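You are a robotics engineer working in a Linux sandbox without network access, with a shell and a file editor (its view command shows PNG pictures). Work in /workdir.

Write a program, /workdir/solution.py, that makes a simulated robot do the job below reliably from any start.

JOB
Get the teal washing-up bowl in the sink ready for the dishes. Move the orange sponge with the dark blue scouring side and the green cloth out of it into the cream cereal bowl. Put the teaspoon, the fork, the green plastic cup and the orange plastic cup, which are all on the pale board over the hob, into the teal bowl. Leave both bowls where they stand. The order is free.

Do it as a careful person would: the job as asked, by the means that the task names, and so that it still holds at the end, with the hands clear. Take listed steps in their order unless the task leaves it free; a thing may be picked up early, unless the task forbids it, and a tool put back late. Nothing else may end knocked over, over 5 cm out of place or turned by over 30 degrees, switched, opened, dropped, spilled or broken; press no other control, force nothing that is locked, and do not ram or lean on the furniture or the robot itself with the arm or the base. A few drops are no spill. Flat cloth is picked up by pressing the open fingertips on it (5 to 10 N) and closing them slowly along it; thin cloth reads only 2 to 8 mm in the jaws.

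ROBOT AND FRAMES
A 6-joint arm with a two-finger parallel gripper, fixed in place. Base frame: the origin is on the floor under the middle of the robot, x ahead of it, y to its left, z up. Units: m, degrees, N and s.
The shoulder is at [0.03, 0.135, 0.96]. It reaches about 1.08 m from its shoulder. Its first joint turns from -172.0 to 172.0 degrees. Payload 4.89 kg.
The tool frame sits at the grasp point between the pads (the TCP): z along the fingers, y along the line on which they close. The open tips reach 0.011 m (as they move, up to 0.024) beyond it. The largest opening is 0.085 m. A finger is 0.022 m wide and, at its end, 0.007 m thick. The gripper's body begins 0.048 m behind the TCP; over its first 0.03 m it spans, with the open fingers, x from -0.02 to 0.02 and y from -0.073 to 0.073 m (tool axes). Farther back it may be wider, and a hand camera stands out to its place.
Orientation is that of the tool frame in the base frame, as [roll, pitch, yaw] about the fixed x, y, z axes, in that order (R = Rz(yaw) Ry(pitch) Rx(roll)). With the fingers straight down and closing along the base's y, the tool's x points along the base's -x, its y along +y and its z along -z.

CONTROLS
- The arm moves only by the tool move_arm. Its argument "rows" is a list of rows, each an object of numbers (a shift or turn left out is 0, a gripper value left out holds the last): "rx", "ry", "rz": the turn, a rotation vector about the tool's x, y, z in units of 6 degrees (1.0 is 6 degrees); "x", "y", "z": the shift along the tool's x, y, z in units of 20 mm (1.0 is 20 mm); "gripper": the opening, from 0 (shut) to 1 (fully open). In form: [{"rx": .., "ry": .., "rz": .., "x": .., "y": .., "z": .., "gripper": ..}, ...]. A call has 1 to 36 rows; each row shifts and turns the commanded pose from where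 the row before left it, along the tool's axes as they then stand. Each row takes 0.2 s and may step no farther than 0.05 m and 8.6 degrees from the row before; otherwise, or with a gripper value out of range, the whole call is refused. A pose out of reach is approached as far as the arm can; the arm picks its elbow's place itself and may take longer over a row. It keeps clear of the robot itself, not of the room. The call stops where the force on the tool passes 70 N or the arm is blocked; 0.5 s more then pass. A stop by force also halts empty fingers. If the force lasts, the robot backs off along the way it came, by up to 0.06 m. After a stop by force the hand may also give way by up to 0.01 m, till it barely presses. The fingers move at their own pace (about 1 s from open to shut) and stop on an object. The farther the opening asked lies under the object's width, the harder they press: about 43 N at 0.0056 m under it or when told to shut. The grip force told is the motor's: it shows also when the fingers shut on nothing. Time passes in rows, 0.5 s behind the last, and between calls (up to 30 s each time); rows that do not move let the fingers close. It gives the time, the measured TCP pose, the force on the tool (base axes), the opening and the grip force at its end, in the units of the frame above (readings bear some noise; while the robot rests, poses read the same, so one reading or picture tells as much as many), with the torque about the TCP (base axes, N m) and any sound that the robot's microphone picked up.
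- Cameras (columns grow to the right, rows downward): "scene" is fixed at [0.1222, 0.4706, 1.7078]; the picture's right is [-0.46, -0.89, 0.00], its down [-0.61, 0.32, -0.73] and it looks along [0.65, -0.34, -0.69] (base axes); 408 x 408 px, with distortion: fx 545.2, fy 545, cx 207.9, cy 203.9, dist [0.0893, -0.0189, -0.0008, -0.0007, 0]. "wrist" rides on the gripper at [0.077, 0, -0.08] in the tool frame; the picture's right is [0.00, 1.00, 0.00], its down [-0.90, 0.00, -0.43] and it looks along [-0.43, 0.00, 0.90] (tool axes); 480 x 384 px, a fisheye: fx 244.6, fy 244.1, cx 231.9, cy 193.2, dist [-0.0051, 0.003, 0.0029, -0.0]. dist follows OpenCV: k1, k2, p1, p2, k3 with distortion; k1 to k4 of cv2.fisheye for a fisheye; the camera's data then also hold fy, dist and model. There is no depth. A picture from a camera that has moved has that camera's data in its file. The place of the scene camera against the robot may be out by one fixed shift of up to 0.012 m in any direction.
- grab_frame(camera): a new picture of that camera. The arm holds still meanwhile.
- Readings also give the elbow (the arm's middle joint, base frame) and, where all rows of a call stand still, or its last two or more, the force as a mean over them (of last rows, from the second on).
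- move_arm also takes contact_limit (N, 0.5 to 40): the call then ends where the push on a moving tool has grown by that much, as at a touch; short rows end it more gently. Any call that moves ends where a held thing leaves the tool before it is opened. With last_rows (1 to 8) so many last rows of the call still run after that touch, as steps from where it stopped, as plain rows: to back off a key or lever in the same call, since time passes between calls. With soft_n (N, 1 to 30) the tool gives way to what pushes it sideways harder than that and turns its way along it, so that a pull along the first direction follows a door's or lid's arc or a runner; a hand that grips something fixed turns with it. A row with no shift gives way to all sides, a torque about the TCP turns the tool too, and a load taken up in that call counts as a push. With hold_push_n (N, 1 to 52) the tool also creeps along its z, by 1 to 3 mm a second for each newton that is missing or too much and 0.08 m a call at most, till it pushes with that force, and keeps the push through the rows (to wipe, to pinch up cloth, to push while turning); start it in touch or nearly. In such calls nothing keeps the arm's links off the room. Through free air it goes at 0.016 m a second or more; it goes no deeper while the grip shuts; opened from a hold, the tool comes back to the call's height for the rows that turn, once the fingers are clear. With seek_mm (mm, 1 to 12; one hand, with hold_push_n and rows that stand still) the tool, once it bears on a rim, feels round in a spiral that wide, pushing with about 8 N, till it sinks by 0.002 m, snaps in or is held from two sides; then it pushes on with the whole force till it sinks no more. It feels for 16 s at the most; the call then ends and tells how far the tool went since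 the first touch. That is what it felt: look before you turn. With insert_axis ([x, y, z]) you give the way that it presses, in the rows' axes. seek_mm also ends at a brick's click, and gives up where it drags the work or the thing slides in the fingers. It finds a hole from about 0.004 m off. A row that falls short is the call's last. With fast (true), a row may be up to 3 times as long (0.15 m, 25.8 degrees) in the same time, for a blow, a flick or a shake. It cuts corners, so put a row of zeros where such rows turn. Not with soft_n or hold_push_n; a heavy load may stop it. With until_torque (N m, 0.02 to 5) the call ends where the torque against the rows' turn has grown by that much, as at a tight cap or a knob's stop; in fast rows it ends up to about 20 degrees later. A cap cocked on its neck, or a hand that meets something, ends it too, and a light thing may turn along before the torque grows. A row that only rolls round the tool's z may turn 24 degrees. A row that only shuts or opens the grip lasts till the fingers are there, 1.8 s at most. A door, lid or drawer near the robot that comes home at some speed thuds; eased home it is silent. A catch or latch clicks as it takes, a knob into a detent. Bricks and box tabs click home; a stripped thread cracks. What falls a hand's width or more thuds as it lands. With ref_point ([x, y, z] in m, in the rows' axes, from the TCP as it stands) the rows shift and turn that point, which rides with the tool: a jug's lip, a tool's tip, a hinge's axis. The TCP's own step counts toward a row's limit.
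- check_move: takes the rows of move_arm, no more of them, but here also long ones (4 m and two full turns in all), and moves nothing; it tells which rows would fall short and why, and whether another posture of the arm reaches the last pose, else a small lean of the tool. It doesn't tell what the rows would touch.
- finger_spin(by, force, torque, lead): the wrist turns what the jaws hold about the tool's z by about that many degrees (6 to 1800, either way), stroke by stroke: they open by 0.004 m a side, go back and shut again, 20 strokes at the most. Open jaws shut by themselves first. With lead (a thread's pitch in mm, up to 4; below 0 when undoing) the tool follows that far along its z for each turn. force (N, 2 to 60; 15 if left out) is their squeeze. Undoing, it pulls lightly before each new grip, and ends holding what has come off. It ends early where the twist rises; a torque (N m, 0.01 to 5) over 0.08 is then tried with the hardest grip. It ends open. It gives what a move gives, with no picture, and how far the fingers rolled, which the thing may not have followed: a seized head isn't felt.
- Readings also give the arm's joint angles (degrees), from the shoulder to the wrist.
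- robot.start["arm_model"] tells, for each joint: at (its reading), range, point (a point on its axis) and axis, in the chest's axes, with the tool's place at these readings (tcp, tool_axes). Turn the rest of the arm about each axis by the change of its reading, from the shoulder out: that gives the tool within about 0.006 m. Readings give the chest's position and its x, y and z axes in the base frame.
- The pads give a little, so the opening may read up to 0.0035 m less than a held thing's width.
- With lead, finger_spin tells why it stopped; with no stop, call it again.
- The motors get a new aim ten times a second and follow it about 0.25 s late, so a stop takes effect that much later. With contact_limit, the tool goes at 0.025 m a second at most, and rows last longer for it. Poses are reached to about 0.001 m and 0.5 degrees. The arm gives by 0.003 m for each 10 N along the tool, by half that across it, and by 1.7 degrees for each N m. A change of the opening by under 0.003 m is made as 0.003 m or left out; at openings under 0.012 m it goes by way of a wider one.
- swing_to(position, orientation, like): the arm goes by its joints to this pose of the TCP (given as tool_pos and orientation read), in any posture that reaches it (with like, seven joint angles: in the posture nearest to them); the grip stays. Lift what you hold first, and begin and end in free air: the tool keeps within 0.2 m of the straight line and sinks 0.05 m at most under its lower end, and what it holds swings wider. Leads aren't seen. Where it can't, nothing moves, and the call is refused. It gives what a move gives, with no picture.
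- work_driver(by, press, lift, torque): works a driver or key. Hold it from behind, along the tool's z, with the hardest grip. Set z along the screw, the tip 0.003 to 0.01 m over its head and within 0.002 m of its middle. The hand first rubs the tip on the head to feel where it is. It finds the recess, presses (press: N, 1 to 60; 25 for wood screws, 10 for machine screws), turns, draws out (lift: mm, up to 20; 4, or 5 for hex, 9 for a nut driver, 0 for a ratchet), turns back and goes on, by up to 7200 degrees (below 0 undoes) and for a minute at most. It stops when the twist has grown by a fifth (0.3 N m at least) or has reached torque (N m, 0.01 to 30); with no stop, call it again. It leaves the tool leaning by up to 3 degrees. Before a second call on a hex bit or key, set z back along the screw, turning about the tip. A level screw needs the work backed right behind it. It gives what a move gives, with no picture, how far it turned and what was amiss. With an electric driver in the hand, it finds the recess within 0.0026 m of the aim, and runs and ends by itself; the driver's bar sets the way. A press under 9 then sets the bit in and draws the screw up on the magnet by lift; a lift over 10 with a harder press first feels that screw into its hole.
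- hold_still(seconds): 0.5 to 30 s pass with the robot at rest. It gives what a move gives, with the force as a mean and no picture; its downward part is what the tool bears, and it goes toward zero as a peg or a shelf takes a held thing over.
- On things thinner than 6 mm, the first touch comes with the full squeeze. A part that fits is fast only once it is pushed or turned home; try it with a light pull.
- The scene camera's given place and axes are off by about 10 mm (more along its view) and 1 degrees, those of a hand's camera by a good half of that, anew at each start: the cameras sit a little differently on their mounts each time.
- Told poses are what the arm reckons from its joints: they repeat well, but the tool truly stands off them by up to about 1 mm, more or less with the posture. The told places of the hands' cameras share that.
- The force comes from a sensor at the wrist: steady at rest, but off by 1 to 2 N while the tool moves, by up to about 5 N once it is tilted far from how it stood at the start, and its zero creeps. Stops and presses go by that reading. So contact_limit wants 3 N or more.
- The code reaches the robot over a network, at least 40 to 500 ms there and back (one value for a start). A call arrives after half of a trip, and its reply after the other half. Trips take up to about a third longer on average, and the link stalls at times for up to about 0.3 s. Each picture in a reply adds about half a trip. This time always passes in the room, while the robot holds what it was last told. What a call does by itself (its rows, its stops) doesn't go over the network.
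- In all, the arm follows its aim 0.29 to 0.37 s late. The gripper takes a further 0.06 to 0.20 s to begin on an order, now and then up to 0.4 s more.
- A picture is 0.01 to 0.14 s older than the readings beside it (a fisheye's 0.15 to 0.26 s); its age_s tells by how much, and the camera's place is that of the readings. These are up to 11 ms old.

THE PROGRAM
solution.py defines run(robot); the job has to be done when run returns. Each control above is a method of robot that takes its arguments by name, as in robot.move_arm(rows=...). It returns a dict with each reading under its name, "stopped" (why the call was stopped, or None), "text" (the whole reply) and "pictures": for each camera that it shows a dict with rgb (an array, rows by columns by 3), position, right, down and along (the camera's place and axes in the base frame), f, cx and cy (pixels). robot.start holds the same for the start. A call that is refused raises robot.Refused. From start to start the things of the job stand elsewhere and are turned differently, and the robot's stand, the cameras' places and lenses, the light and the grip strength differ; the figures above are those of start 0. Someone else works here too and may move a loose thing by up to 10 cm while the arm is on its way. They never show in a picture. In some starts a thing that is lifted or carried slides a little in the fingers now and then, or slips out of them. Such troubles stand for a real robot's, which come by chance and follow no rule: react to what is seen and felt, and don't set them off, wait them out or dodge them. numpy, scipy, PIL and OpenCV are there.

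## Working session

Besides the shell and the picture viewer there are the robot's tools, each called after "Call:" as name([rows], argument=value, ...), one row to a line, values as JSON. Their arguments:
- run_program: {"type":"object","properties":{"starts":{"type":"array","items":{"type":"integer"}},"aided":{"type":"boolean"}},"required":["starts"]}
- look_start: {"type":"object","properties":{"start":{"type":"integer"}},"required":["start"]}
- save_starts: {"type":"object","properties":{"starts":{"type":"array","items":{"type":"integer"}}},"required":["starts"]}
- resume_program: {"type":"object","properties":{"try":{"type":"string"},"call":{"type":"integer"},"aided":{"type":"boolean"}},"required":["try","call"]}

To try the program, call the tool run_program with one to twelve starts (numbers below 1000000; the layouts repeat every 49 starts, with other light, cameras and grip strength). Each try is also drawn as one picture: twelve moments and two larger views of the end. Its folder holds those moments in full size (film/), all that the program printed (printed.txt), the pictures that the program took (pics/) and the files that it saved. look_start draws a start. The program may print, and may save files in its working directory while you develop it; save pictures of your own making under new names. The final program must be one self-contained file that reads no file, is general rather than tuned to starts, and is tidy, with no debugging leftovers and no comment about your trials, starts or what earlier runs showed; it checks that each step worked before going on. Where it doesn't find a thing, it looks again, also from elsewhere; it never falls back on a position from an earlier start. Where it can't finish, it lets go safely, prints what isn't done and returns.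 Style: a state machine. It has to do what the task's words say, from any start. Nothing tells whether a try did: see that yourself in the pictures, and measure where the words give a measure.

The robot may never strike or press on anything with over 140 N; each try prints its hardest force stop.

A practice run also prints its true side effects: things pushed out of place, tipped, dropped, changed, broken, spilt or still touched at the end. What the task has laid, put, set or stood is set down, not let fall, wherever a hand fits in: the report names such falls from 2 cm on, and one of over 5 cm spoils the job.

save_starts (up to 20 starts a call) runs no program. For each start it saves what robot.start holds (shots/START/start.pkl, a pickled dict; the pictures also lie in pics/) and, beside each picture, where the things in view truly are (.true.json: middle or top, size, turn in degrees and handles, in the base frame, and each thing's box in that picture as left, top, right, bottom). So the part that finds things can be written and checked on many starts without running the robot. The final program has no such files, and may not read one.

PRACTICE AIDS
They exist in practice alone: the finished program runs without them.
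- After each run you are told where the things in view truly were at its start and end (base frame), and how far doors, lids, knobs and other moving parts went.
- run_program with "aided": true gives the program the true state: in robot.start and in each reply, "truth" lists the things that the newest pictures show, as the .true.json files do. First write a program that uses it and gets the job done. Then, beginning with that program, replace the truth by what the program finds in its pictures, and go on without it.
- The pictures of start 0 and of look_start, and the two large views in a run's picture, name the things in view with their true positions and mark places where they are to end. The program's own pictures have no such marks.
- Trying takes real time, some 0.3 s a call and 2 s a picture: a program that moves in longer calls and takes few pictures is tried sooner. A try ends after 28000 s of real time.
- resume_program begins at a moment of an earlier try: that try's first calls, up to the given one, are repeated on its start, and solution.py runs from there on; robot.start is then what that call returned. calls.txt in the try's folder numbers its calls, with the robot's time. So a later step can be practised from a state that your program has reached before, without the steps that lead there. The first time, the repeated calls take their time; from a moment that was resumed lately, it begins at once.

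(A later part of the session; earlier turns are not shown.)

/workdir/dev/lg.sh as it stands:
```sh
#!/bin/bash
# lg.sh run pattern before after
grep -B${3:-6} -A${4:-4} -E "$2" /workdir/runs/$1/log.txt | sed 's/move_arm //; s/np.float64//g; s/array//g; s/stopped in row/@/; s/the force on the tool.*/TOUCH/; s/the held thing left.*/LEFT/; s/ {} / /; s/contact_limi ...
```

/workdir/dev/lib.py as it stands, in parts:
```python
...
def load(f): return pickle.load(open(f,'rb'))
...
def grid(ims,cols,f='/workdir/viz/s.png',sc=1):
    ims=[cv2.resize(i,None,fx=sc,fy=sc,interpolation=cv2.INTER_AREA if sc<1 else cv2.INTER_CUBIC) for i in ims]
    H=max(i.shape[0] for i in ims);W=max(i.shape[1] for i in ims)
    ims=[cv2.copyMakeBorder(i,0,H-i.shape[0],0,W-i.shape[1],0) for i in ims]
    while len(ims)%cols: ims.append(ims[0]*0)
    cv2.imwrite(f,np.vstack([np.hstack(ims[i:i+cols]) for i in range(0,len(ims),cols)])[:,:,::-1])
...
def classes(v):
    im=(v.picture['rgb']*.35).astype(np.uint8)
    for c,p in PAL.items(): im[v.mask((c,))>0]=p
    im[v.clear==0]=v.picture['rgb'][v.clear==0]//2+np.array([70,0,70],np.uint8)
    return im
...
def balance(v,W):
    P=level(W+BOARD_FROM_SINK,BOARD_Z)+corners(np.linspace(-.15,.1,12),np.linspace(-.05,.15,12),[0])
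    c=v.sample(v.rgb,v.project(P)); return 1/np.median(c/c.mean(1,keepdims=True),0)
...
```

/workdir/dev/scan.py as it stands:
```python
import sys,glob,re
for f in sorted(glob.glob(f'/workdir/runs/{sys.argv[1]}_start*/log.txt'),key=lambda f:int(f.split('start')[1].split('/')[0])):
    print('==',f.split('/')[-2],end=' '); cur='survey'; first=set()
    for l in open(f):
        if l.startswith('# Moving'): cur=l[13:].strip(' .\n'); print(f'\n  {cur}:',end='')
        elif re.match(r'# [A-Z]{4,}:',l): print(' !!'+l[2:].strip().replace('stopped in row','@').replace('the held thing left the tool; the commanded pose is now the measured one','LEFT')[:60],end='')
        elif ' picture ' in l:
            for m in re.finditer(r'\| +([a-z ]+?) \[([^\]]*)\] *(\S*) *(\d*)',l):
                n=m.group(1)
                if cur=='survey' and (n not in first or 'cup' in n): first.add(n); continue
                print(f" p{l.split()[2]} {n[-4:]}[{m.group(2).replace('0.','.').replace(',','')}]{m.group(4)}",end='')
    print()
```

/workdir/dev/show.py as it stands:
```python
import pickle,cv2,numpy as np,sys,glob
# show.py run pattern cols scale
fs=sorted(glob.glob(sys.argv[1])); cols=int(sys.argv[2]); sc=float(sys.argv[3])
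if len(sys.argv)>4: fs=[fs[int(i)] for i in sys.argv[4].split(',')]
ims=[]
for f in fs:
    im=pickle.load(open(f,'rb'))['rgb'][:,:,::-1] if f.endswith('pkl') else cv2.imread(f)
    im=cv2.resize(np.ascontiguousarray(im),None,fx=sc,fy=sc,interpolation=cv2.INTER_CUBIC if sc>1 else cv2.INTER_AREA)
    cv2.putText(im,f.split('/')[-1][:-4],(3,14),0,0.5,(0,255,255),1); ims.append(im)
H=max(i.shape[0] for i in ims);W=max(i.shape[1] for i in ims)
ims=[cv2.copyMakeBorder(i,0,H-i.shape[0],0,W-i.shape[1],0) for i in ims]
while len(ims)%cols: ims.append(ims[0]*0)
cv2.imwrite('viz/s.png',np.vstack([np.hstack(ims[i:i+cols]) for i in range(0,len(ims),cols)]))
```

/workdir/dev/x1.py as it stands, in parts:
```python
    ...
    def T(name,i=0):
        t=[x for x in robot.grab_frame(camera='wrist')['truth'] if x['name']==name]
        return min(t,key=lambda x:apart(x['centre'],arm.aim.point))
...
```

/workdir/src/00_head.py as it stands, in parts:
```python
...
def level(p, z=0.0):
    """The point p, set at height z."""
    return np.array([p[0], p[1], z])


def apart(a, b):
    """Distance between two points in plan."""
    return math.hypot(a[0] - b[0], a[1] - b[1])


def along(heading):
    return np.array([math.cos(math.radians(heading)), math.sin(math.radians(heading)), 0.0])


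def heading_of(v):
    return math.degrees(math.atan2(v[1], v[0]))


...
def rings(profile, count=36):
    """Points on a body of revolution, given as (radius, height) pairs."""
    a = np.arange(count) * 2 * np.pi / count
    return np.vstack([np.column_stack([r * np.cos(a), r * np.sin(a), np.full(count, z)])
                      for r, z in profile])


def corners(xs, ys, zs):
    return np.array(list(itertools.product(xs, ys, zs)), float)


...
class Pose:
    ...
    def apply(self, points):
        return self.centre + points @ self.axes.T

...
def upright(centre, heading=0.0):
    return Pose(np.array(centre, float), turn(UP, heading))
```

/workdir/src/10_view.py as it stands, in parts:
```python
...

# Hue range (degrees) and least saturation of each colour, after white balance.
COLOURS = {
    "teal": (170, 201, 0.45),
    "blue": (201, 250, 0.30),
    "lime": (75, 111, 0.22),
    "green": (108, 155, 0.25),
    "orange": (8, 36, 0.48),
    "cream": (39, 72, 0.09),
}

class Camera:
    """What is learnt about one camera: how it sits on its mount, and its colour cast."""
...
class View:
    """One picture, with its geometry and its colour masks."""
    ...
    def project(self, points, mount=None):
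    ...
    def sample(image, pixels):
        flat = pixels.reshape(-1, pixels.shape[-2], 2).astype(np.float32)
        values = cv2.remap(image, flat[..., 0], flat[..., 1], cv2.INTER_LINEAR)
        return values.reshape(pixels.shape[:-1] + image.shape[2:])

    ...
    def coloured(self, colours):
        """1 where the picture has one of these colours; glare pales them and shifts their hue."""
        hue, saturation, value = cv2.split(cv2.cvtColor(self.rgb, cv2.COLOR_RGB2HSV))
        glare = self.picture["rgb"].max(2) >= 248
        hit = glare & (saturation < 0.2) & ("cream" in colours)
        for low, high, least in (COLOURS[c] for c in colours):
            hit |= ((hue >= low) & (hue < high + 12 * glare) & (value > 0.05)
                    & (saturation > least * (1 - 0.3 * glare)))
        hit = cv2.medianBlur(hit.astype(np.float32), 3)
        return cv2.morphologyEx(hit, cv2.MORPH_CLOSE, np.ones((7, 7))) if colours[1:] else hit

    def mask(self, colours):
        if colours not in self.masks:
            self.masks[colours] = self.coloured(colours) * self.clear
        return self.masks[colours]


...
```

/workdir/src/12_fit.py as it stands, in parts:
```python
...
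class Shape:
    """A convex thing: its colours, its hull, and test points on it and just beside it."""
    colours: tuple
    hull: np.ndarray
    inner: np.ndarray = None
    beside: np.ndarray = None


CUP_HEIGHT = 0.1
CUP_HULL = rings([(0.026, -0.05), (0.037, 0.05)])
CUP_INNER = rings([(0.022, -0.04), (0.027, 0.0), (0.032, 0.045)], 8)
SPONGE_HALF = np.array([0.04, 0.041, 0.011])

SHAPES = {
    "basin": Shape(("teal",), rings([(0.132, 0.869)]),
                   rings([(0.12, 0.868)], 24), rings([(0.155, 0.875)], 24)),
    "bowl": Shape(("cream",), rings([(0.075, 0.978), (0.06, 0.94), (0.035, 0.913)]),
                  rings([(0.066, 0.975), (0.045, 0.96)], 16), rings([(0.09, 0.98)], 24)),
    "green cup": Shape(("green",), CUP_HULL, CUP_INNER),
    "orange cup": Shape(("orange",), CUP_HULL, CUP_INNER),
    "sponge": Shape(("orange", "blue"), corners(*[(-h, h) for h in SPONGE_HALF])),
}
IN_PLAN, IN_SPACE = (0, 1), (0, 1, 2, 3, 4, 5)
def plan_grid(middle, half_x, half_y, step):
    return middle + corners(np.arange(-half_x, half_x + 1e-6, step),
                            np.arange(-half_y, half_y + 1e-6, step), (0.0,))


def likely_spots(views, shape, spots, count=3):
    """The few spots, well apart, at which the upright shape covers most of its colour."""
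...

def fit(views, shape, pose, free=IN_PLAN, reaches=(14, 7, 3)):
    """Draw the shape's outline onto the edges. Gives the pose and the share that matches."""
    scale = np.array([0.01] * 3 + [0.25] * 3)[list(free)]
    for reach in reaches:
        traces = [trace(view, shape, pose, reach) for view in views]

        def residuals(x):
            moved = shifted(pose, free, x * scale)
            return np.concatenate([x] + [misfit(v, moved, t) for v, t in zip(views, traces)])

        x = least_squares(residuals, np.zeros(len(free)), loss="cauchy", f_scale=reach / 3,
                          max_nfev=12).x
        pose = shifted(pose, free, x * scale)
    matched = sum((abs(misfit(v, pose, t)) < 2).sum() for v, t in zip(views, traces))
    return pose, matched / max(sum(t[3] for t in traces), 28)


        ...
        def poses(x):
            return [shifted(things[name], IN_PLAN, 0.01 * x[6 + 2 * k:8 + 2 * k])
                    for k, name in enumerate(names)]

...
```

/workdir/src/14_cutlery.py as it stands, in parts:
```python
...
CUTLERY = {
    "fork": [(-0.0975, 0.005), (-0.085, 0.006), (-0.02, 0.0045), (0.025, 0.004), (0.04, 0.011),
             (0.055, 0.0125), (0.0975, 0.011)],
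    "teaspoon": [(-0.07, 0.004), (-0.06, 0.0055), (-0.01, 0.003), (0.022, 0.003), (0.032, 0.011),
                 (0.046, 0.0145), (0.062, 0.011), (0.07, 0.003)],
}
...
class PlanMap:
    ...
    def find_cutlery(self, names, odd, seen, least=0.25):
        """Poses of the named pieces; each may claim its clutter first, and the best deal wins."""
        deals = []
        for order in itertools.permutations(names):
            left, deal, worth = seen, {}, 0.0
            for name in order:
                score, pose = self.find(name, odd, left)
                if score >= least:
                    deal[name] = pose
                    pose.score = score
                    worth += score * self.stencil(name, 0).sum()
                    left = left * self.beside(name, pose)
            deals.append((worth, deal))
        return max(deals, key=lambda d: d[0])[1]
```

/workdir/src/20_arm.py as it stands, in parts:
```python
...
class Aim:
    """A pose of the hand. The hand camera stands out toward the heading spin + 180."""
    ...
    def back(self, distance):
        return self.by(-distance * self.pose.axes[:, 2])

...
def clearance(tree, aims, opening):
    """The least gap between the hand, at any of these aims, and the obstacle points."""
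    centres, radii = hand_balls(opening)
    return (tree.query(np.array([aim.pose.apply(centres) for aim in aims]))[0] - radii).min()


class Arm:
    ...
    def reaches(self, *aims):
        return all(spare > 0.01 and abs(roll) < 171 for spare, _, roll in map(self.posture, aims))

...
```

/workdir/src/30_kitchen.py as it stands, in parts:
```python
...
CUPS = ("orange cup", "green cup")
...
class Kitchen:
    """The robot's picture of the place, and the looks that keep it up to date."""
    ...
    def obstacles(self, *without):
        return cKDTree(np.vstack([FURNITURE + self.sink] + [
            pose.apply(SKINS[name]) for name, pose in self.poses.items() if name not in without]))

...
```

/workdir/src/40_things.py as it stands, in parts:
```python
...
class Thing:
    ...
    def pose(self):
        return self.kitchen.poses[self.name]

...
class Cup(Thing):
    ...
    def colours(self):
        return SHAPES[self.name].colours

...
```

View /workdir/viz/s.png

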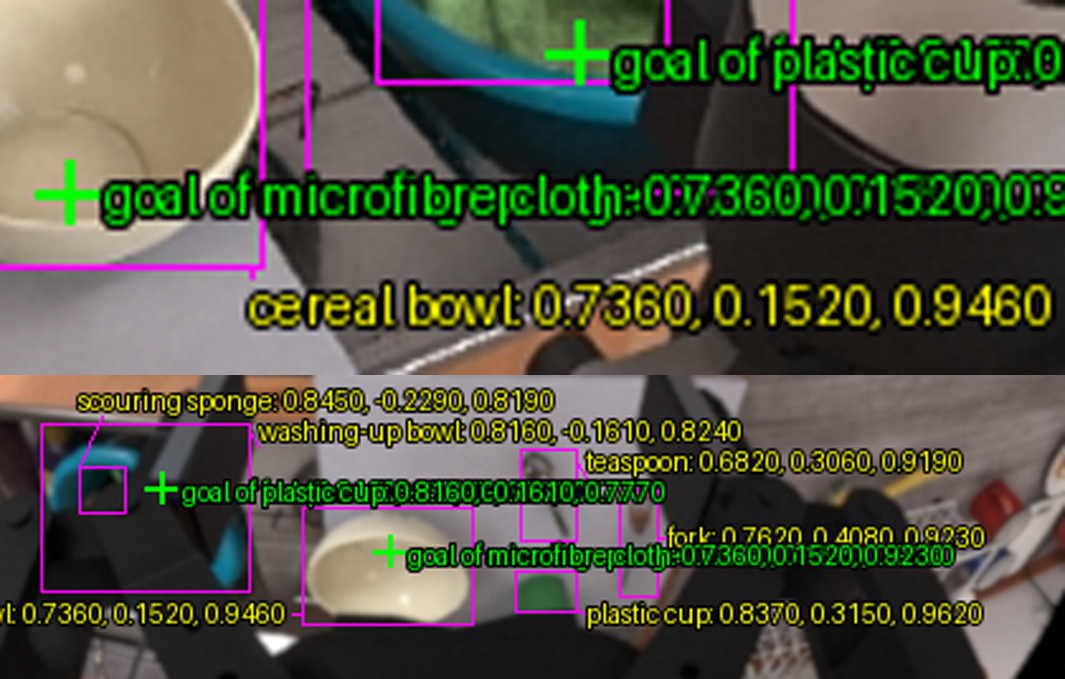

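```bash
cd /workdir && dev/lg.sh 016_start0 'GRASP:|PLACE:' 6 3; echo; dev/lg.sh 017_start3 'GRASP:' 8 3; cat runs/018_start0/printed.txt runs/018_start3/printed.txt | cut -c1-200; python3 dev/scan.py 017 | tail -22 | cut -c1-220
```

```text
84 4 t 208.2 [0.7666, 0.4079, 1.0044] F [0.1, -0.3, 0.1] w 0.0299 0.1  
85 3 t 209.6 [0.7665, 0.4081, 0.9604] F [0.5, -0.3, 0.1] w 0.0299 0.1  
86 7 {'cl': 3.0} t 211.7 [0.7666, 0.4079, 0.9356] F [0.5, -0.2, 1.1] w 0.0299 0.1 @ 7: TOUCH
87 3 t 213.1 [0.7674, 0.4075, 0.9385] F [-0.2, -0.3, -0.3] w 0.0299 0.1  
88 1 t 214.7 [0.7674, 0.4075, 0.9384] F [0.0, 0.0, -0.4] w 0.008 43.2  
89 7 t 216.6 [0.7669, 0.4077, 1.0151] F [-0.3, -0.3, -0.5] w 0.0 33.8 @ 7: LEFT
# GRASP: @ 7: LEFT
90 picture 21 wrist | fork [0.78, 0.409, 0.923] -174.0 0
91 picture 22 scene
92 3 t 218.5 [0.7666, 0.4077, 1.08] F [0.0, -0.1, -0.4] w 0.0 34.1  
--
103 3 t 247.5 [0.7833, 0.4115, 0.9603] F [-0.1, -0.5, 0.7] w 0.0299 0.1  
104 7 {'cl': 3.0} t 249.6 [0.7861, 0.4098, 0.9384] F [-0.2, -0.2, 1.0] w 0.0299 0.1 @ 7: TOUCH
105 3 t 251.0 [0.7859, 0.4102, 0.9411] F [-0.3, -0.4, 0.4] w 0.0299 0.0  
106 1 t 252.6 [0.7859, 0.4102, 0.9411] F [-0.6, -0.3, 0.4] w 0.008 42.4  
107 7 t 254.8 [0.7774, 0.4154, 1.0148] F [-0.1, -0.4, -0.5] w 0.008 42.4  
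108 29 t 256.4 [0.7762, 0.4154, 1.1154] F [-0.3, -0.7, -0.3] w 0.0 33.5 @ 4: LEFT
# PLACE: @ 4: LEFT
109 picture 27 wrist | fork [0.8, 0.42, 0.923] -153.0 0
110 picture 28 scene
111 2 t 258.1 [0.7762, 0.4153, 1.1155] F [-0.2, -0.4, 0.0] w 0.0 33.5  

# fork [0.7353 0.4321 0.919 ] 178.99999999999702 0.45358917
# gap 0.030754813806143148 Aim(point=([0.74027134, 0.43199718, 0.935     ]), spin=178.99999999999702, lean=0, toward=32.62371572194835)
102 26 t 232.7 [0.7401, 0.4315, 1.0044] F [0.2, -0.1, 0.5] w 0.0296 0.1  
103 3 t 234.1 [0.74, 0.4321, 0.9599] F [0.4, -0.1, 0.5] w 0.0296 0.0  
104 7 {'cl': 3.0} t 236.2 [0.7398, 0.432, 0.9356] F [0.2, -0.1, 0.9] w 0.0296 0.3 @ 7: TOUCH
105 2 t 237.5 [0.7401, 0.4321, 0.9378] F [0.1, -0.1, -0.3] w 0.0296 0.1  
106 1 t 239.1 [0.74, 0.4321, 0.9381] F [-0.1, -0.3, 0.5] w 0.0071 28.0  
107 7 t 241.2 [0.7407, 0.4326, 1.0143] F [0.0, -0.3, -0.6] w 0.0 23.3 @ 7: LEFT
# GRASP: @ 7: LEFT
108 picture 33 wrist | fork [0.7, 0.434, 0.923] -1.0 0
109 picture 34 scene
110 3 t 243.1 [0.7405, 0.4319, 1.0797] F [0.5, -0.7, -0.5] w 0.0 23.5  
fork [(-0.06, 0.0052), (-0.04, 0.0074), (-0.02, 0.0097), (0, 0.0113), (0.015, 0.012), (0.03, 0.0107), (0.045, 0.0065), (0.06, 0.0046), (0.08, 0.0028)]
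teaspoon [(-0.05, 0.0029), (-0.03, 0.0068), (-0.015, 0.0095), (0, 0.0117), (0.015, 0.0136), (0.03, 0.013)]
-0.005 0.008 42.7 slide 0.0002 tilt 0 [1.033, 1.056]
0.015 0.0071 42.7 slide 0.0006 tilt 1 [1.033, 1.056]
-0.005 0.008 42.7 slide -0.0 tilt 0 [1.034, 1.056]
0.015 0.0071 lost at [0.7004 0.3889 1.0145] stopped in row 6: the held thi
-0.005 0.008 43.0 slide -0.0003 tilt 0 [1.034, 1.056]
0.015 0.0071 42.2 slide -0.0002 tilt 2 [1.029, 1.059]
fork [(-0.06, 0.0049), (-0.04, 0.0072), (-0.02, 0.0094), (0, 0.0109), (0.015, 0.012), (0.03, 0.0105), (0.045, 0.0064), (0.06, 0.0046), (0.08, 0.0027)]
Traceback (most recent call last):
  File "solution.py", line 1333, in run
    print(name,out); arm.move(a.at_height(1.05))
                     ~~~~~~~~^^^^^^^^^^^^^^^^^^^
  File "solution.py", line 652, in move
    raise Trouble("the arm fell short of its aim")
<run_path>.Trouble: the arm fell short of its aim
  orange cup: p38  cup[.855 .146 .962]0 p39  cup[.759 -.154 1.021]1 p40  cup[.771 -.174 .824]0 p40  cup[.865 -.157 .824]0
== 017_start10 
  cloth: p8 loth[.642 .121 1.093] p9 loth[.719 .168 .954]
  sponge: p12 onge[.839 -.213 .82] p14 onge[.708 .166 1.08] !!PLACE: @ 6: LEFT p15 onge[.712 .149 .984] p15 loth[.719 .17 .949]
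  sponge: !!FIND: the sponge is not in sight
  sponge: !!FIND: the sponge is not in sight
  sponge: !!FIND: the sponge is not in sight
  teaspoon: !!GRASP: the teaspoon is not in the hand (opening 0.0000) p30 poon[.75 .346 .919]13
  teaspoon: p36 poon[.785 -.158 1.003]15 p37 poon[.814 -.16 .781]13
  fork: p39 fork[.782 -.152 1.006]0 p40 poon[.812 -.155 .781]13 p40 bowl[.814 -.156 .824]0 p40 fork[.814 -.153 .816]13
  green cup: p42  cup[.757 -.148 1.028]1 p43  cup[.863 -.148 .824]0
  orange cup: p44  cup[.86 .18 .962]0 p45  cup[.756 -.145 1.021]1 p46  cup[.767 -.163 .824]0 p46  cup[.863 -.148 .824]0
== 017_start12 
  cloth: p8 loth[.676 .145 1.083] p9 loth[.744 .198 .957]
  sponge: p12 onge[.89 -.216 .82] p14 onge[.738 .199 1.083] !!PLACE: @ 7: LEFT p15 onge[.727 .176 .99]
  sponge: !!FIND: the sponge is not in sight
  sponge: !!FIND: the sponge is not in sight
  sponge: !!FIND: the sponge is not in sight
  teaspoon: p30 poon[.836 -.159 1.001]1 p31 poon[.865 -.162 .781]0
  fork: p33 fork[.836 -.156 1.006]0 p34 poon[.863 -.159 .781]0 p34 fork[.865 -.159 .817]5
  green cup: p36  cup[.802 -.147 1.009]2 p37  cup[.911 -.148 .824]0
  orange cup: p38  cup[.925 .127 .962]0 p39  cup[.806 -.146 1.022]0 p40  cup[.818 -.165 .824]0 p40  cup[.911 -.148 .824]0
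```

```bash
cd /workdir && cat > dev/t9.py <<'E'
exec(open('/workdir/dev/lib.py').read())
def mk(f):
    d=load(f); c=Camera(); c.mount=d['mount']; c.gain=d['gain']; return View(d,c,Pose(d['tp'],d['tR']),d['width'],d.get('held') or ()),d
if __name__=='__main__':
    ims=[]
    for f in ['017_start1/f35','017_start1/f36','017_start1/f46']:
        v,d=mk(f'/workdir/runs/{f}_wrist.pkl'); ims+=[d['rgb'],classes(v)]
    grid(ims,2)
E
python3 dev/t9.py; dev/lg.sh 017_start1 'GRASP:' 8 1
```

```text
112 1 t 248.3 [0.8669, -0.1662, 0.8316] F [0.2, 0.2, 0.3] w 0.0265 0.1  
113 9 t 250.9 [0.8356, -0.167, 1.0004] F [0.7, 0.1, -0.4] w 0.0265 0.1  
114 20 t 255.8 [0.7991, -0.1494, 1.0801] F [-0.6, 0.8, 0.1] w 0.0851 0.0  
115 picture 34 wrist | aspoon [0.867, -0.163, 0.781] -80.0 0 | p bowl [0.867, -0.165, 0.824] -87.0 0 | fork [0.867, -0.163, 0.817] 101.0 7
# fork in basin [ 0.    -0.     0.814] 0.5049653
# Moving the green cup.
116 16 t 260.5 [0.8544, 0.3676, 1.0645] F [-0.8, 0.0, 0.1] w 0.0851 0.0  
117 picture 35 wrist
# GRASP: the green cup is no longer where it was
118 picture 36 wrist
```

View /workdir/viz/s.png

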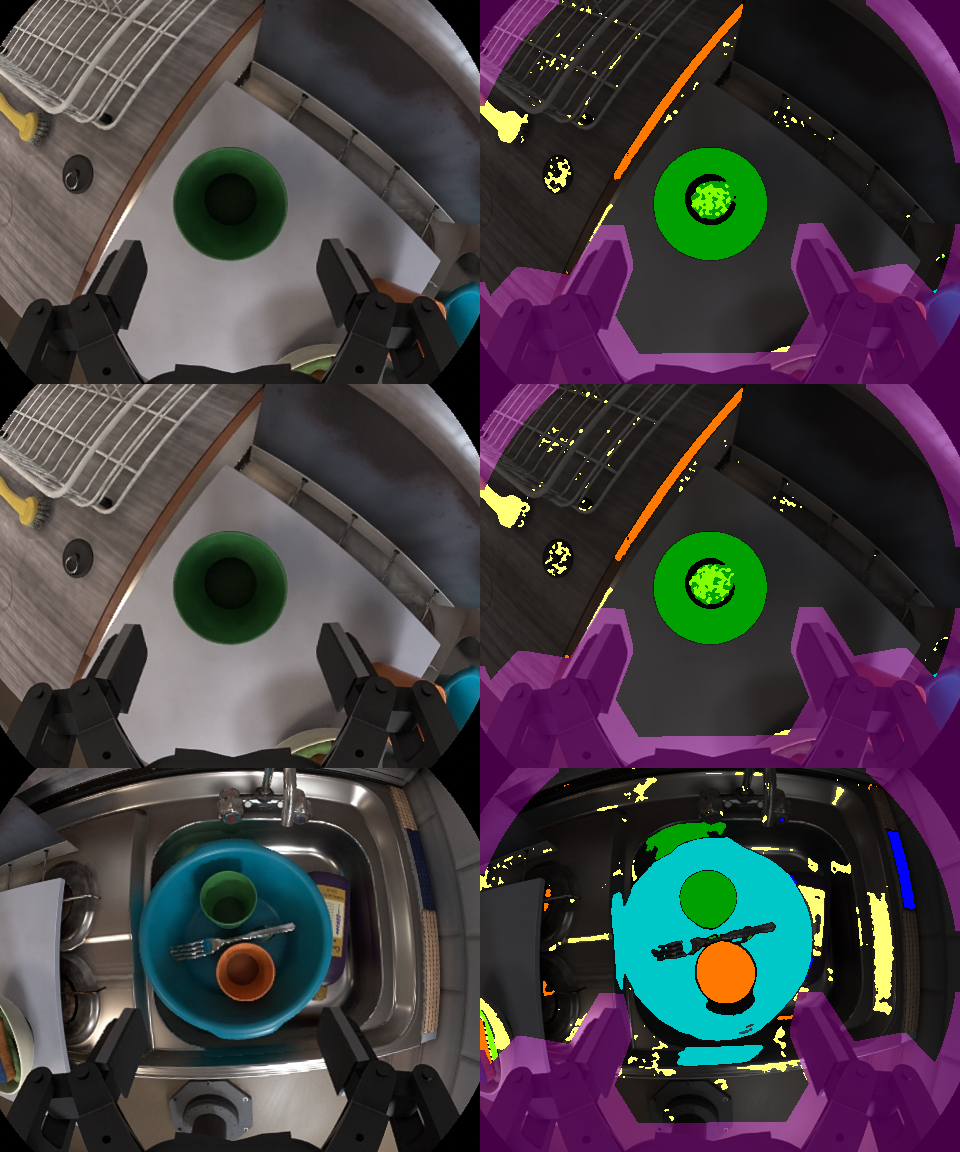

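```bash
cd /workdir && cat > dev/t10.py <<'E'
exec(open('/workdir/dev/lib.py').read())
class R:
    def __init__(s,st): s.start=st
def world(s):
    st=load(f'/workdir/shots/{s}/start.pkl'); k=Kitchen(R(st)); T=[]
    for c in ('scene','wrist'): T+=json.load(open(f'/workdir/shots/{s}/pics/000_{c}.true.json'))
    W=[t for t in T if t['name']=='washing-up bowl'][0]['centre']; k.sink=level(W)
    for t in T:
        n=t['name']; c=np.array(t['centre'])
        if n=='washing-up bowl': k.poses['basin']=upright(level(c))
        if n=='cereal bowl': k.poses['bowl']=upright(level(c))
        if n=='plastic cup': k.poses['orange cup' if c[1]-W[1]<.39 else 'green cup']=upright(c)
        if n in CUTLERY: k.poses[n]=upright(level(c,.919),t['yaw'])
    return k
if __name__=='__main__':
  for s in range(49):
    k=world(s); out=[]
    for n in CUTLERY:
        if n not in k.poses: out.append(f'{n} ?'); continue
        P=k.poses[n]; tree=k.obstacles(n); h=heading_of(P.axes[:,0]); res={}
        for off in (.005,-.015,-.035):
          for spin in (0,180):
            for pitch in (0,12,-12,24,-24,34,-34):
              for side in (0,8,-8,15,-15):
                v=pitch*along(h)+side*along(h+90); a=Aim(level(P.apply(np.array([off,0,0])),.935),h+spin,np.linalg.norm(v),heading_of(v))
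                if a.pose.axes[2,0]>-.25 and k.arm.reaches(a,a.back(.08)):
                    g=clearance(tree,[a,a.back(.04),a.back(.08)],.024); res[off,spin,pitch,side]=g
        cost=lambda o:abs(o[2])/4+abs(o[3])/2+200*abs(o[0]-.005)
        ok=[o for o in res if res[o]>.01]
        o=min(ok,key=cost) if ok else max(res,key=res.get)
        if cost(o)>0: out.append(f'{n} {o} {res[o]:.3f} best {max(res.values()):.3f}')
    if out: print(s,len(k.poses),out)
E
python3 dev/t10.py
```

```text
Traceback (most recent call last):
  File "/workdir/dev/t10.py", line 17, in <module>
    k=world(s); out=[]
  File "/workdir/dev/t10.py", line 7, in world
    W=[t for t in T if t['name']=='washing-up bowl'][0]['centre']; k.sink=level(W)
                       ~^^^^^^^^
TypeError: string indices must be integers, not 'str'
```

```bash
cd /workdir && head -c 200 shots/0/pics/000_scene.true.json; echo; sed -i "s/T+=json.load(open(f'\/workdir\/shots\/{s}\/pics\/000_{c}.true.json'))/T+=json.load(open(f'\/workdir\/shots\/{s}\/pics\/000_{c}.true.json'))['things']/" dev/t10.py && python3 dev/t10.py
```

```text
{"time_s": 0.0, "things": [{"name": "scouring sponge", "centre": [0.845, -0.229, 0.819], "corners": [[0.891, -0.234, 0.855], [0.872, -0.194, 0.783], [0.8, -0.223, 0.781], [0.818, -0.266, 0.854]], "top
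3 6 ['teaspoon (0.005, 0, -12, 0) 0.020 best 0.035']
6 6 ['teaspoon (0.005, 0, 12, -8) 0.010 best 0.038']
10 6 ['teaspoon (0.005, 0, -24, 0) 0.016 best 0.027']
13 6 ['fork (0.005, 0, -12, 0) 0.052 best 0.081']
14 6 ['teaspoon (0.005, 0, -24, 0) 0.021 best 0.031']
17 6 ['fork (0.005, 0, 12, 0) 0.075 best 0.081']
22 6 ['fork (0.005, 0, -34, 15) 0.017 best 0.017']
30 6 ['fork (0.005, 0, -12, 0) 0.056 best 0.096']
32 6 ['fork (0.005, 0, 12, 0) 0.020 best 0.072']
```

```bash
cd /workdir && cat > dev/t11.py <<'E'
exec(open('/workdir/dev/t10.py').read().split("if __name__")[0])
k=world(22); print({n:(p.centre.round(3),round(heading_of(p.axes[:,0]))) for n,p in k.poses.items()})
n='fork';P=k.poses[n]; tree=k.obstacles(n); h=heading_of(P.axes[:,0])
for off in (.015,.005,-.015,-.035):
  for spin in (0,180):
    for side in (0,8,15,-8,-15):
      row=[]
      for pitch in (-40,-34,-24,-12,0,12,24,34,40):
        v=pitch*along(h)+side*along(h+90); a=Aim(level(P.apply(np.array([off,0,0])),.935),h+spin,np.linalg.norm(v),heading_of(v))
        row.append('%4.0f'%(1000*clearance(tree,[a,a.back(.04),a.back(.08)],.024)) if a.pose.axes[2,0]>-.25 and k.arm.reaches(a,a.back(.08)) else '   .')
      print(off,spin,side,*row)
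E
python3 dev/t11.py; python3 dev/show.py 'runs/014_start22/f*.pkl' 3 0.8
```

```text
{'bowl': (array([0.761, 0.157, 0.   ]), 0), 'teaspoon': (array([0.652, 0.336, 0.919]), 9), 'basin': (array([ 0.866, -0.161,  0.   ]), 0), 'fork': (array([0.901, 0.417, 0.919]), 172), 'orange cup': (array([0.931, 0.123, 0.962]), 0), 'green cup': (array([0.878, 0.329, 0.962]), 0)}
0.015 0 0   11    7   -1    .    .    .    .    .    .
0.015 0 8   19   14    7    .    .    .    .    .    .
0.015 0 15   27   22   16    .    .    .    .    .    .
0.015 0 -8    5   -0   -9  -13    .    .    .    .    .
0.015 0 -15   -0   -6  -14  -13    .    .    .    .    .
0.015 180 0    .    .    .    .    .    .    .    .    .
0.015 180 8    .    .    .    .    .    .    .    .    .
0.015 180 15    .    .    .    .    .    .    .    .    .
0.015 180 -8    .    .    .  -13    .    .    .    .    .
0.015 180 -15    .    .    .  -13    .    .    .    .    .
0.005 0 0    5    0   -6    .    .    .    .    .    .
0.005 0 8   13    9    3    .    .    .    .    .    .
0.005 0 15   21   17    .    .    .    .    .    .    .
0.005 0 -8   -3   -7  -13  -13    .    .    .    .    .
0.005 0 -15   -8  -13  -13  -10    .    .    .    .    .
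0.005 180 0    .    .    .    .    .    .    .    .    .
0.005 180 8    .    .    .    .    .    .    .    .    .
0.005 180 15    .    .    .    .    .    .    .    .    .
0.005 180 -8    .    .    .  -13    .    .    .    .    .
0.005 180 -15    .    .    .  -10    .    .    .    .    .
-0.015 0 0   -6   -8  -11    .    .    .    .    .    .
-0.015 0 8    3    1   -1    .    .    .    .    .    .
-0.015 0 15   12   10    .    .    .    .    .    .    .
-0.015 0 -8  -13  -13  -13    .    .    .    .    .    .
-0.015 0 -15  -15  -12  -12  -11    .    .    .    .    .
-0.015 180 0    .    .    .    .    .    .    .    .    .
-0.015 180 8    .    .    .    .    .    .    .    .    .
-0.015 180 15    .    .    .    .    .    .    .    .    .
-0.015 180 -8    .    .    .    .    .    .    .    .    .
-0.015 180 -15    .    .    .  -11    .    .    .    .    .
-0.035 0 0   -9   -9   -8    .    .    .    .    .    .
-0.035 0 8   -0   -0    .    .    .    .    .    .    .
-0.035 0 15    9    8    .    .    .    .    .    .    .
-0.035 0 -8  -13  -13  -14    .    .    .    .    .    .
-0.035 0 -15  -13  -14  -15  -12    .    .    .    .    .
-0.035 180 0    .    .    .    .    .    .    .    .    .
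-0.035 180 8    .    .    .    .    .    .    .    .    .
-0.035 180 15    .    .    .    .    .    .    .    .    .
-0.035 180 -8    .    .    .    .    .    .    .    .    .
-0.035 180 -15    .    .    .  -12    .    .    .    .    .
```

View /workdir/viz/s.png

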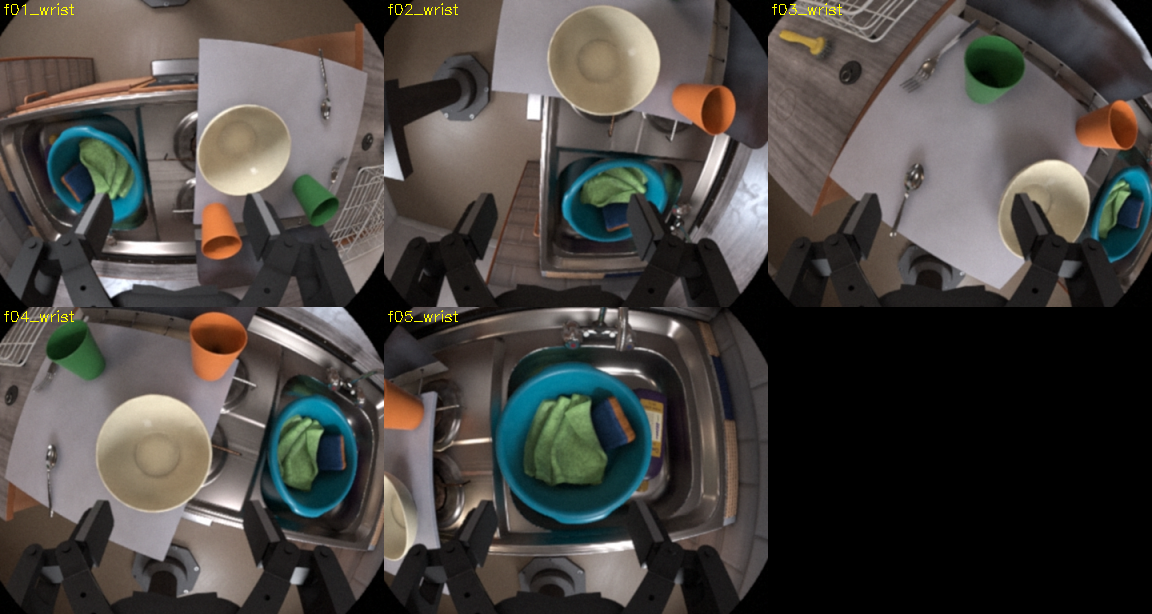

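```bash
cd /workdir && cat > dev/t12.py <<'E'
exec(open('/workdir/dev/t9.py').read().split("if __name__")[0])
ims=[]
for pic in ('f09','f15'):
  for s in (1,2,3,5,7,8,10,12):
    v,d=mk(f'/workdir/runs/017_start{s}/{pic}_wrist.pkl'); T={t['name']:t for t in d['truth']}
    c=v.project(level(T['cereal bowl']['centre'],.98)).astype(int); r=75 if pic=='f09' else 95
    im=cv2.copyMakeBorder(d['rgb'],100,100,100,100,0)[c[1]+100-r:c[1]+100+r,c[0]+100-r:c[0]+100+r]; ims.append(cv2.resize(im,(240,240)))
    if pic=='f15': print(s,T['scouring sponge']['centre'][2],T['scouring sponge']['top_z'],min(c[2] for c in T['scouring sponge']['corners']),T['microfibre cloth']['top_z'])
grid(ims,4)
E
python3 dev/t12.py
```

```text
1 0.988 1.003 0.986 0.977
2 0.983 0.999 0.977 0.984
3 0.98 1.004 0.977 1.011
5 0.979 1.001 0.977 0.992
7 0.984 1.002 0.978 0.977
8 0.984 1.002 0.978 0.98
10 0.984 1.005 0.977 0.999
12 0.99 1.009 0.983 0.993
```

View /workdir/viz/s.png

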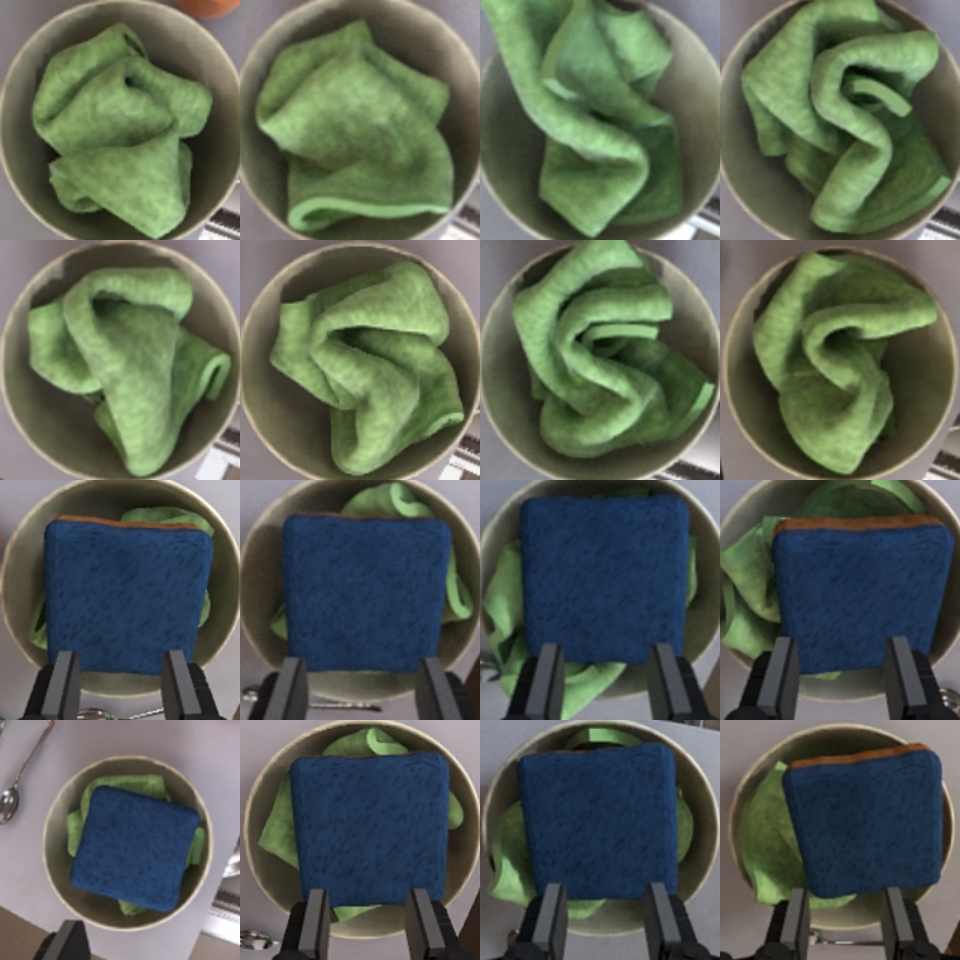

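```bash
cd /workdir && cp -r src src_v1 && python3 - <<'E'
import re
def sub(f,a,b,n=1):
    s=open(f).read(); assert a in s,(f,a); open(f,'w').write(s.replace(a,b,n))
# ---- view
sub('src/10_view.py','''# Hue range (degrees) and least saturation of each colour, after white balance.
COLOURS = {
    "teal": (170, 201, 0.45),
    "blue": (201, 250, 0.30),
    "lime": (75, 111, 0.22),
    "green": (108, 155, 0.25),
    "orange": (8, 36, 0.48),
    "cream": (39, 72, 0.09),
}''','''# Hue range (degrees), least saturation and least brightness of each colour, after white balance.
COLOURS = {
    "teal": (170, 201, 0.45, 0.05),
    "blue": (201, 250, 0.30, 0.05),
    "lime": (75, 111, 0.22, 0.1),
    "green": (108, 155, 0.25, 0.05),
    "orange": (8, 36, 0.48, 0.05),
    "cream": (39, 72, 0.09, 0.05),
}''')
sub('src/10_view.py','''        for low, high, least in (COLOURS[c] for c in colours):
            hit |= ((hue >= low) & (hue < high + 12 * glare) & (value > 0.05)
                    & (saturation > least * (1 - 0.3 * glare)))
        hit = cv2.medianBlur(hit.astype(np.float32), 3)
        return cv2.morphologyEx(hit, cv2.MORPH_CLOSE, np.ones((7, 7))) if colours[1:] else hit
''','''        for low, high, palest, darkest in (COLOURS[c] for c in colours):
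            hit |= ((hue >= low) & (hue < high + 12 * glare) & (value > darkest)
                    & (saturation > palest * (1 - 0.3 * glare)))
        hit = cv2.medianBlur(hit.astype(np.float32), 3)
        if len(colours) > 1:
            hit = cv2.morphologyEx(hit, cv2.MORPH_CLOSE, np.ones((7, 7)))
        return ndimage.binary_fill_holes(hit).astype(np.float32)
''')
# ---- fit
sub('src/12_fit.py','''    """A convex thing: its colours, its hull, and test points on it and just beside it."""
    colours: tuple
    hull: np.ndarray
    inner: np.ndarray = None
    beside: np.ndarray = None
''','''    """A convex thing: its colours, its hull, and test points on it and just beside it."""
    colours: tuple
    hull: np.ndarray
    inner: np.ndarray
    beside: np.ndarray = None
''')
sub('src/12_fit.py','''CUP_HEIGHT = 0.1
CUP_HULL = rings([(0.026, -0.05), (0.037, 0.05)])
CUP_INNER = rings([(0.022, -0.04), (0.027, 0.0), (0.032, 0.045)], 8)
''','''CUP_HEIGHT = 0.1
CUP_WALL = [(0.026, -0.05), (0.037, 0.05)]
CUP_POINTS = (rings(CUP_WALL), rings([(0.022, -0.04), (0.027, 0.0), (0.032, 0.045)], 8),
              rings([(0.046, 0.05)], 12))
''')
sub('src/12_fit.py','''    "green cup": Shape(("green",), CUP_HULL, CUP_INNER),
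    "orange cup": Shape(("orange",), CUP_HULL, CUP_INNER),
    "sponge": Shape(("orange", "blue"), corners(*[(-h, h) for h in SPONGE_HALF])),
''','''    "green cup": Shape(("green",), *CUP_POINTS),
    "orange cup": Shape(("orange",), *CUP_POINTS),
    "sponge": Shape(("orange", "blue"), corners(*[(-h, h) for h in SPONGE_HALF]),
                    0.9 * SPONGE_HALF * corners(*[np.linspace(-1, 1, n) for n in (6, 6, 2)])),
''')
sub('src/12_fit.py','reaches=(14, 7, 3)','reaches=(16, 10, 6, 3)')
sub('src/14_cutlery.py','''                    pose.score = score
''','')
E
cat > src/16_soft.py <<'E'
def block(middle, half, heights, step):
    """A block of spots around a place, indexed by x, y and height."""
    axis = np.arange(-half, half + 1e-6, step)
    return level(middle) + corners(axis, axis, heights).reshape(len(axis), len(axis), -1, 3)


def colour_blobs(views, colours, spots):
    """Clusters of the spots that have the colour in every view that sees them, largest first."""
    seen = np.zeros(spots.shape[:-1])
    hits = np.zeros(spots.shape[:-1])
    for view in views:
        pixels = view.project(spots.reshape(len(spots), -1, 3))
        clear = view.sample(view.clear, pixels).reshape(seen.shape) > 0.99
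        seen += clear
        hits += clear & (view.sample(view.mask(colours), pixels).reshape(seen.shape) > 0.5)
    labels, _ = ndimage.label((hits == seen) & (hits >= min(2, len(views))))
    sizes = np.bincount(labels.ravel())[1:]
    return [spots[labels == k + 1] for k in np.argsort(-sizes) if sizes[k] >= 20]


def find_tilted(views, shape, spots, attitudes, least):
    """The pose of a thing in this block of spots, near one of these attitudes, or None."""

    def cover(pose):
        return sum(view.sample(view.mask(shape.colours), view.project(pose.apply(shape.inner)))
                   .mean() for view in views)

    fits = []
    for blob in colour_blobs(views, shape.colours, spots)[:3]:
        seeds = sorted((Pose(blob.mean(0), axes) for axes in attitudes), key=cover)[-5:]
        fits += [fit(views, shape, seed, IN_SPACE) for seed in seeds]
    pose, share = max(fits, key=lambda f: f[1], default=(None, 0))
    return pose if share >= least else None


E
cat > dev/t13.py <<'E'
exec(open('/workdir/dev/t9.py').read().split("if __name__")[0])
# upright fits against the truth on every saved wrist picture
import collections
out=collections.defaultdict(list)
for f in sorted(glob.glob('/workdir/runs/01[67]_start*/f*_wrist.pkl')):
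    if int(f.split('/f')[-1][:2])<7: continue
    v,d=mk(f)
    for t in d['truth'] or []:
        c=np.array(t['centre'])
        if apart(c,d['tp'])>.13: continue
        if t['name']=='washing-up bowl': n='basin'; c=level(c)
        elif t['name']=='cereal bowl': n='bowl'; c=level(c)
        elif t['name']=='plastic cup' and (abs(c[2]-.962)<.002 or abs(c[2]-.824)<.002) and not d['held'] and d['width']>.08:
            n=max(CUPS,key=lambda n:v.sample(v.mask(SHAPES[n].colours),v.project(c+SHAPES[n].inner)).mean())
        else: continue
        spots=plan_grid(c+[.023,-.016,0],.12,.12,.01)
        fits=[fit([v],SHAPES[n],upright(s)) for s in likely_spots([v],SHAPES[n],spots)]
        p,sh=max(fits,key=lambda f:f[1],default=(None,0)); e=apart(p.centre,c) if p else 1
        key=n+('' if 'cup' not in n else ' board' if c[2]>.9 else ' basin'); out[key].append((e,sh))
        if e>.005 or sh<.55: print(f[14:],n,round(e,4),round(sh,2),d['held'])
for n,a in out.items(): a=np.array(a); print(n,len(a),'err',np.percentile(a[:,0],[50,90,100]).round(4),'share',np.percentile(a[:,1],[0,10,50]).round(2))
E
time python3 dev/t13.py
```

```text
016_start0/f33_wrist.pkl basin 0.0019 0.51 ()
016_start0/f38_wrist.pkl bowl 1 0 ()
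017_start1/f33_wrist.pkl basin 0.0008 0.52 None
017_start1/f44_wrist.pkl bowl 0.1254 0.25 ()
017_start10/f44_wrist.pkl bowl 1 0 ()
017_start12/f15_wrist.pkl bowl 1 0 ('orange', 'blue')
017_start2/f15_wrist.pkl bowl 0.005 0.83 ('orange', 'blue')
017_start3/f14_wrist.pkl bowl 1 0 ('orange', 'blue')
017_start3/f39_wrist.pkl basin 0.0016 0.54 None
017_start5/f09_wrist.pkl bowl 0.0456 0.09 ()
017_start5/f14_wrist.pkl bowl 1 0 ('orange', 'blue')
017_start5/f15_wrist.pkl bowl 1 0 ('orange', 'blue')
017_start5/f33_wrist.pkl basin 0.001 0.54 None
017_start5/f38_wrist.pkl bowl 1 0 ()
017_start7/f21_wrist.pkl basin 0.0013 0.53 None
basin 180 err [0.0013 0.0024 0.0029] share [0.51 0.58 0.66]
bowl 47 err [0.0023 1.     1.    ] share [0.   0.   0.82]
green cup board 20 err [0.0018 0.0024 0.0028] share [0.64 0.67 0.97]
green cup basin 18 err [0.0013 0.002  0.0022] share [0.89 0.95 1.  ]
orange cup board 10 err [0.0016 0.0027 0.003 ] share [0.77 0.86 0.93]
orange cup basin 9 err [0.0014 0.0019 0.002 ] share [1. 1. 1.]
real	0m12.593s
user	0m12.037s
sys	0m0.667s
```

```bash
cd /workdir && cat > dev/t14.py <<'E'
exec(open('/workdir/dev/t9.py').read().split("if __name__")[0])
ims=[]
for f in sys.argv[1:]:
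    v,d=mk(f'/workdir/runs/{f}_wrist.pkl'); ims+=[(v.rgb*255).clip(0,255).astype(np.uint8),classes(v)]
    T=[t for t in d['truth'] or [] if t['name']=='cereal bowl']
    if T:
        P=v.project(level(T[0]['centre'])+rings([(.066,.975),(.073,.98)],16)); hsv=v.sample(cv2.cvtColor(v.rgb,cv2.COLOR_RGB2HSV),P); print(f,d['gain'].round(2),np.median(hsv[:16],0).round(2),np.median(hsv[16:],0).round(2))
grid(ims,4,sc=.7)
E
python3 dev/t14.py 017_start5/f09 017_start5/f14 017_start12/f15 016_start0/f38 017_start3/f14 017_start5/f01 017_start5/f08 017_start10/f44
```

```text
017_start5/f09 [0.98 1.03 1.  ] [82.21  0.31  0.39] [62.99  0.15  0.6 ]
017_start5/f14 [0.98 1.03 1.  ] [89.32  0.3   0.36] [61.94  0.14  0.55]
017_start12/f15 [0.93 1.01 1.07] [92.42  0.34  0.3 ] [75.28  0.15  0.44]
016_start0/f38 [0.97 1.03 1.  ] [48.97  0.08  0.11] [33.27  0.06  0.11]
017_start3/f14 [1.02 1.02 0.96] [81.6   0.29  0.39] [61.88  0.15  0.59]
017_start5/f01 [1. 1. 1.] [39.15  0.21  0.62] [38.49  0.14  0.64]
017_start5/f08 [0.98 1.03 1.  ] [55.29  0.28  0.48] [56.9   0.18  0.61]
017_start10/f44 [1.   1.02 0.99] [7.331e+01 7.000e-02 1.300e-01] [31.57  0.04  0.12]
```

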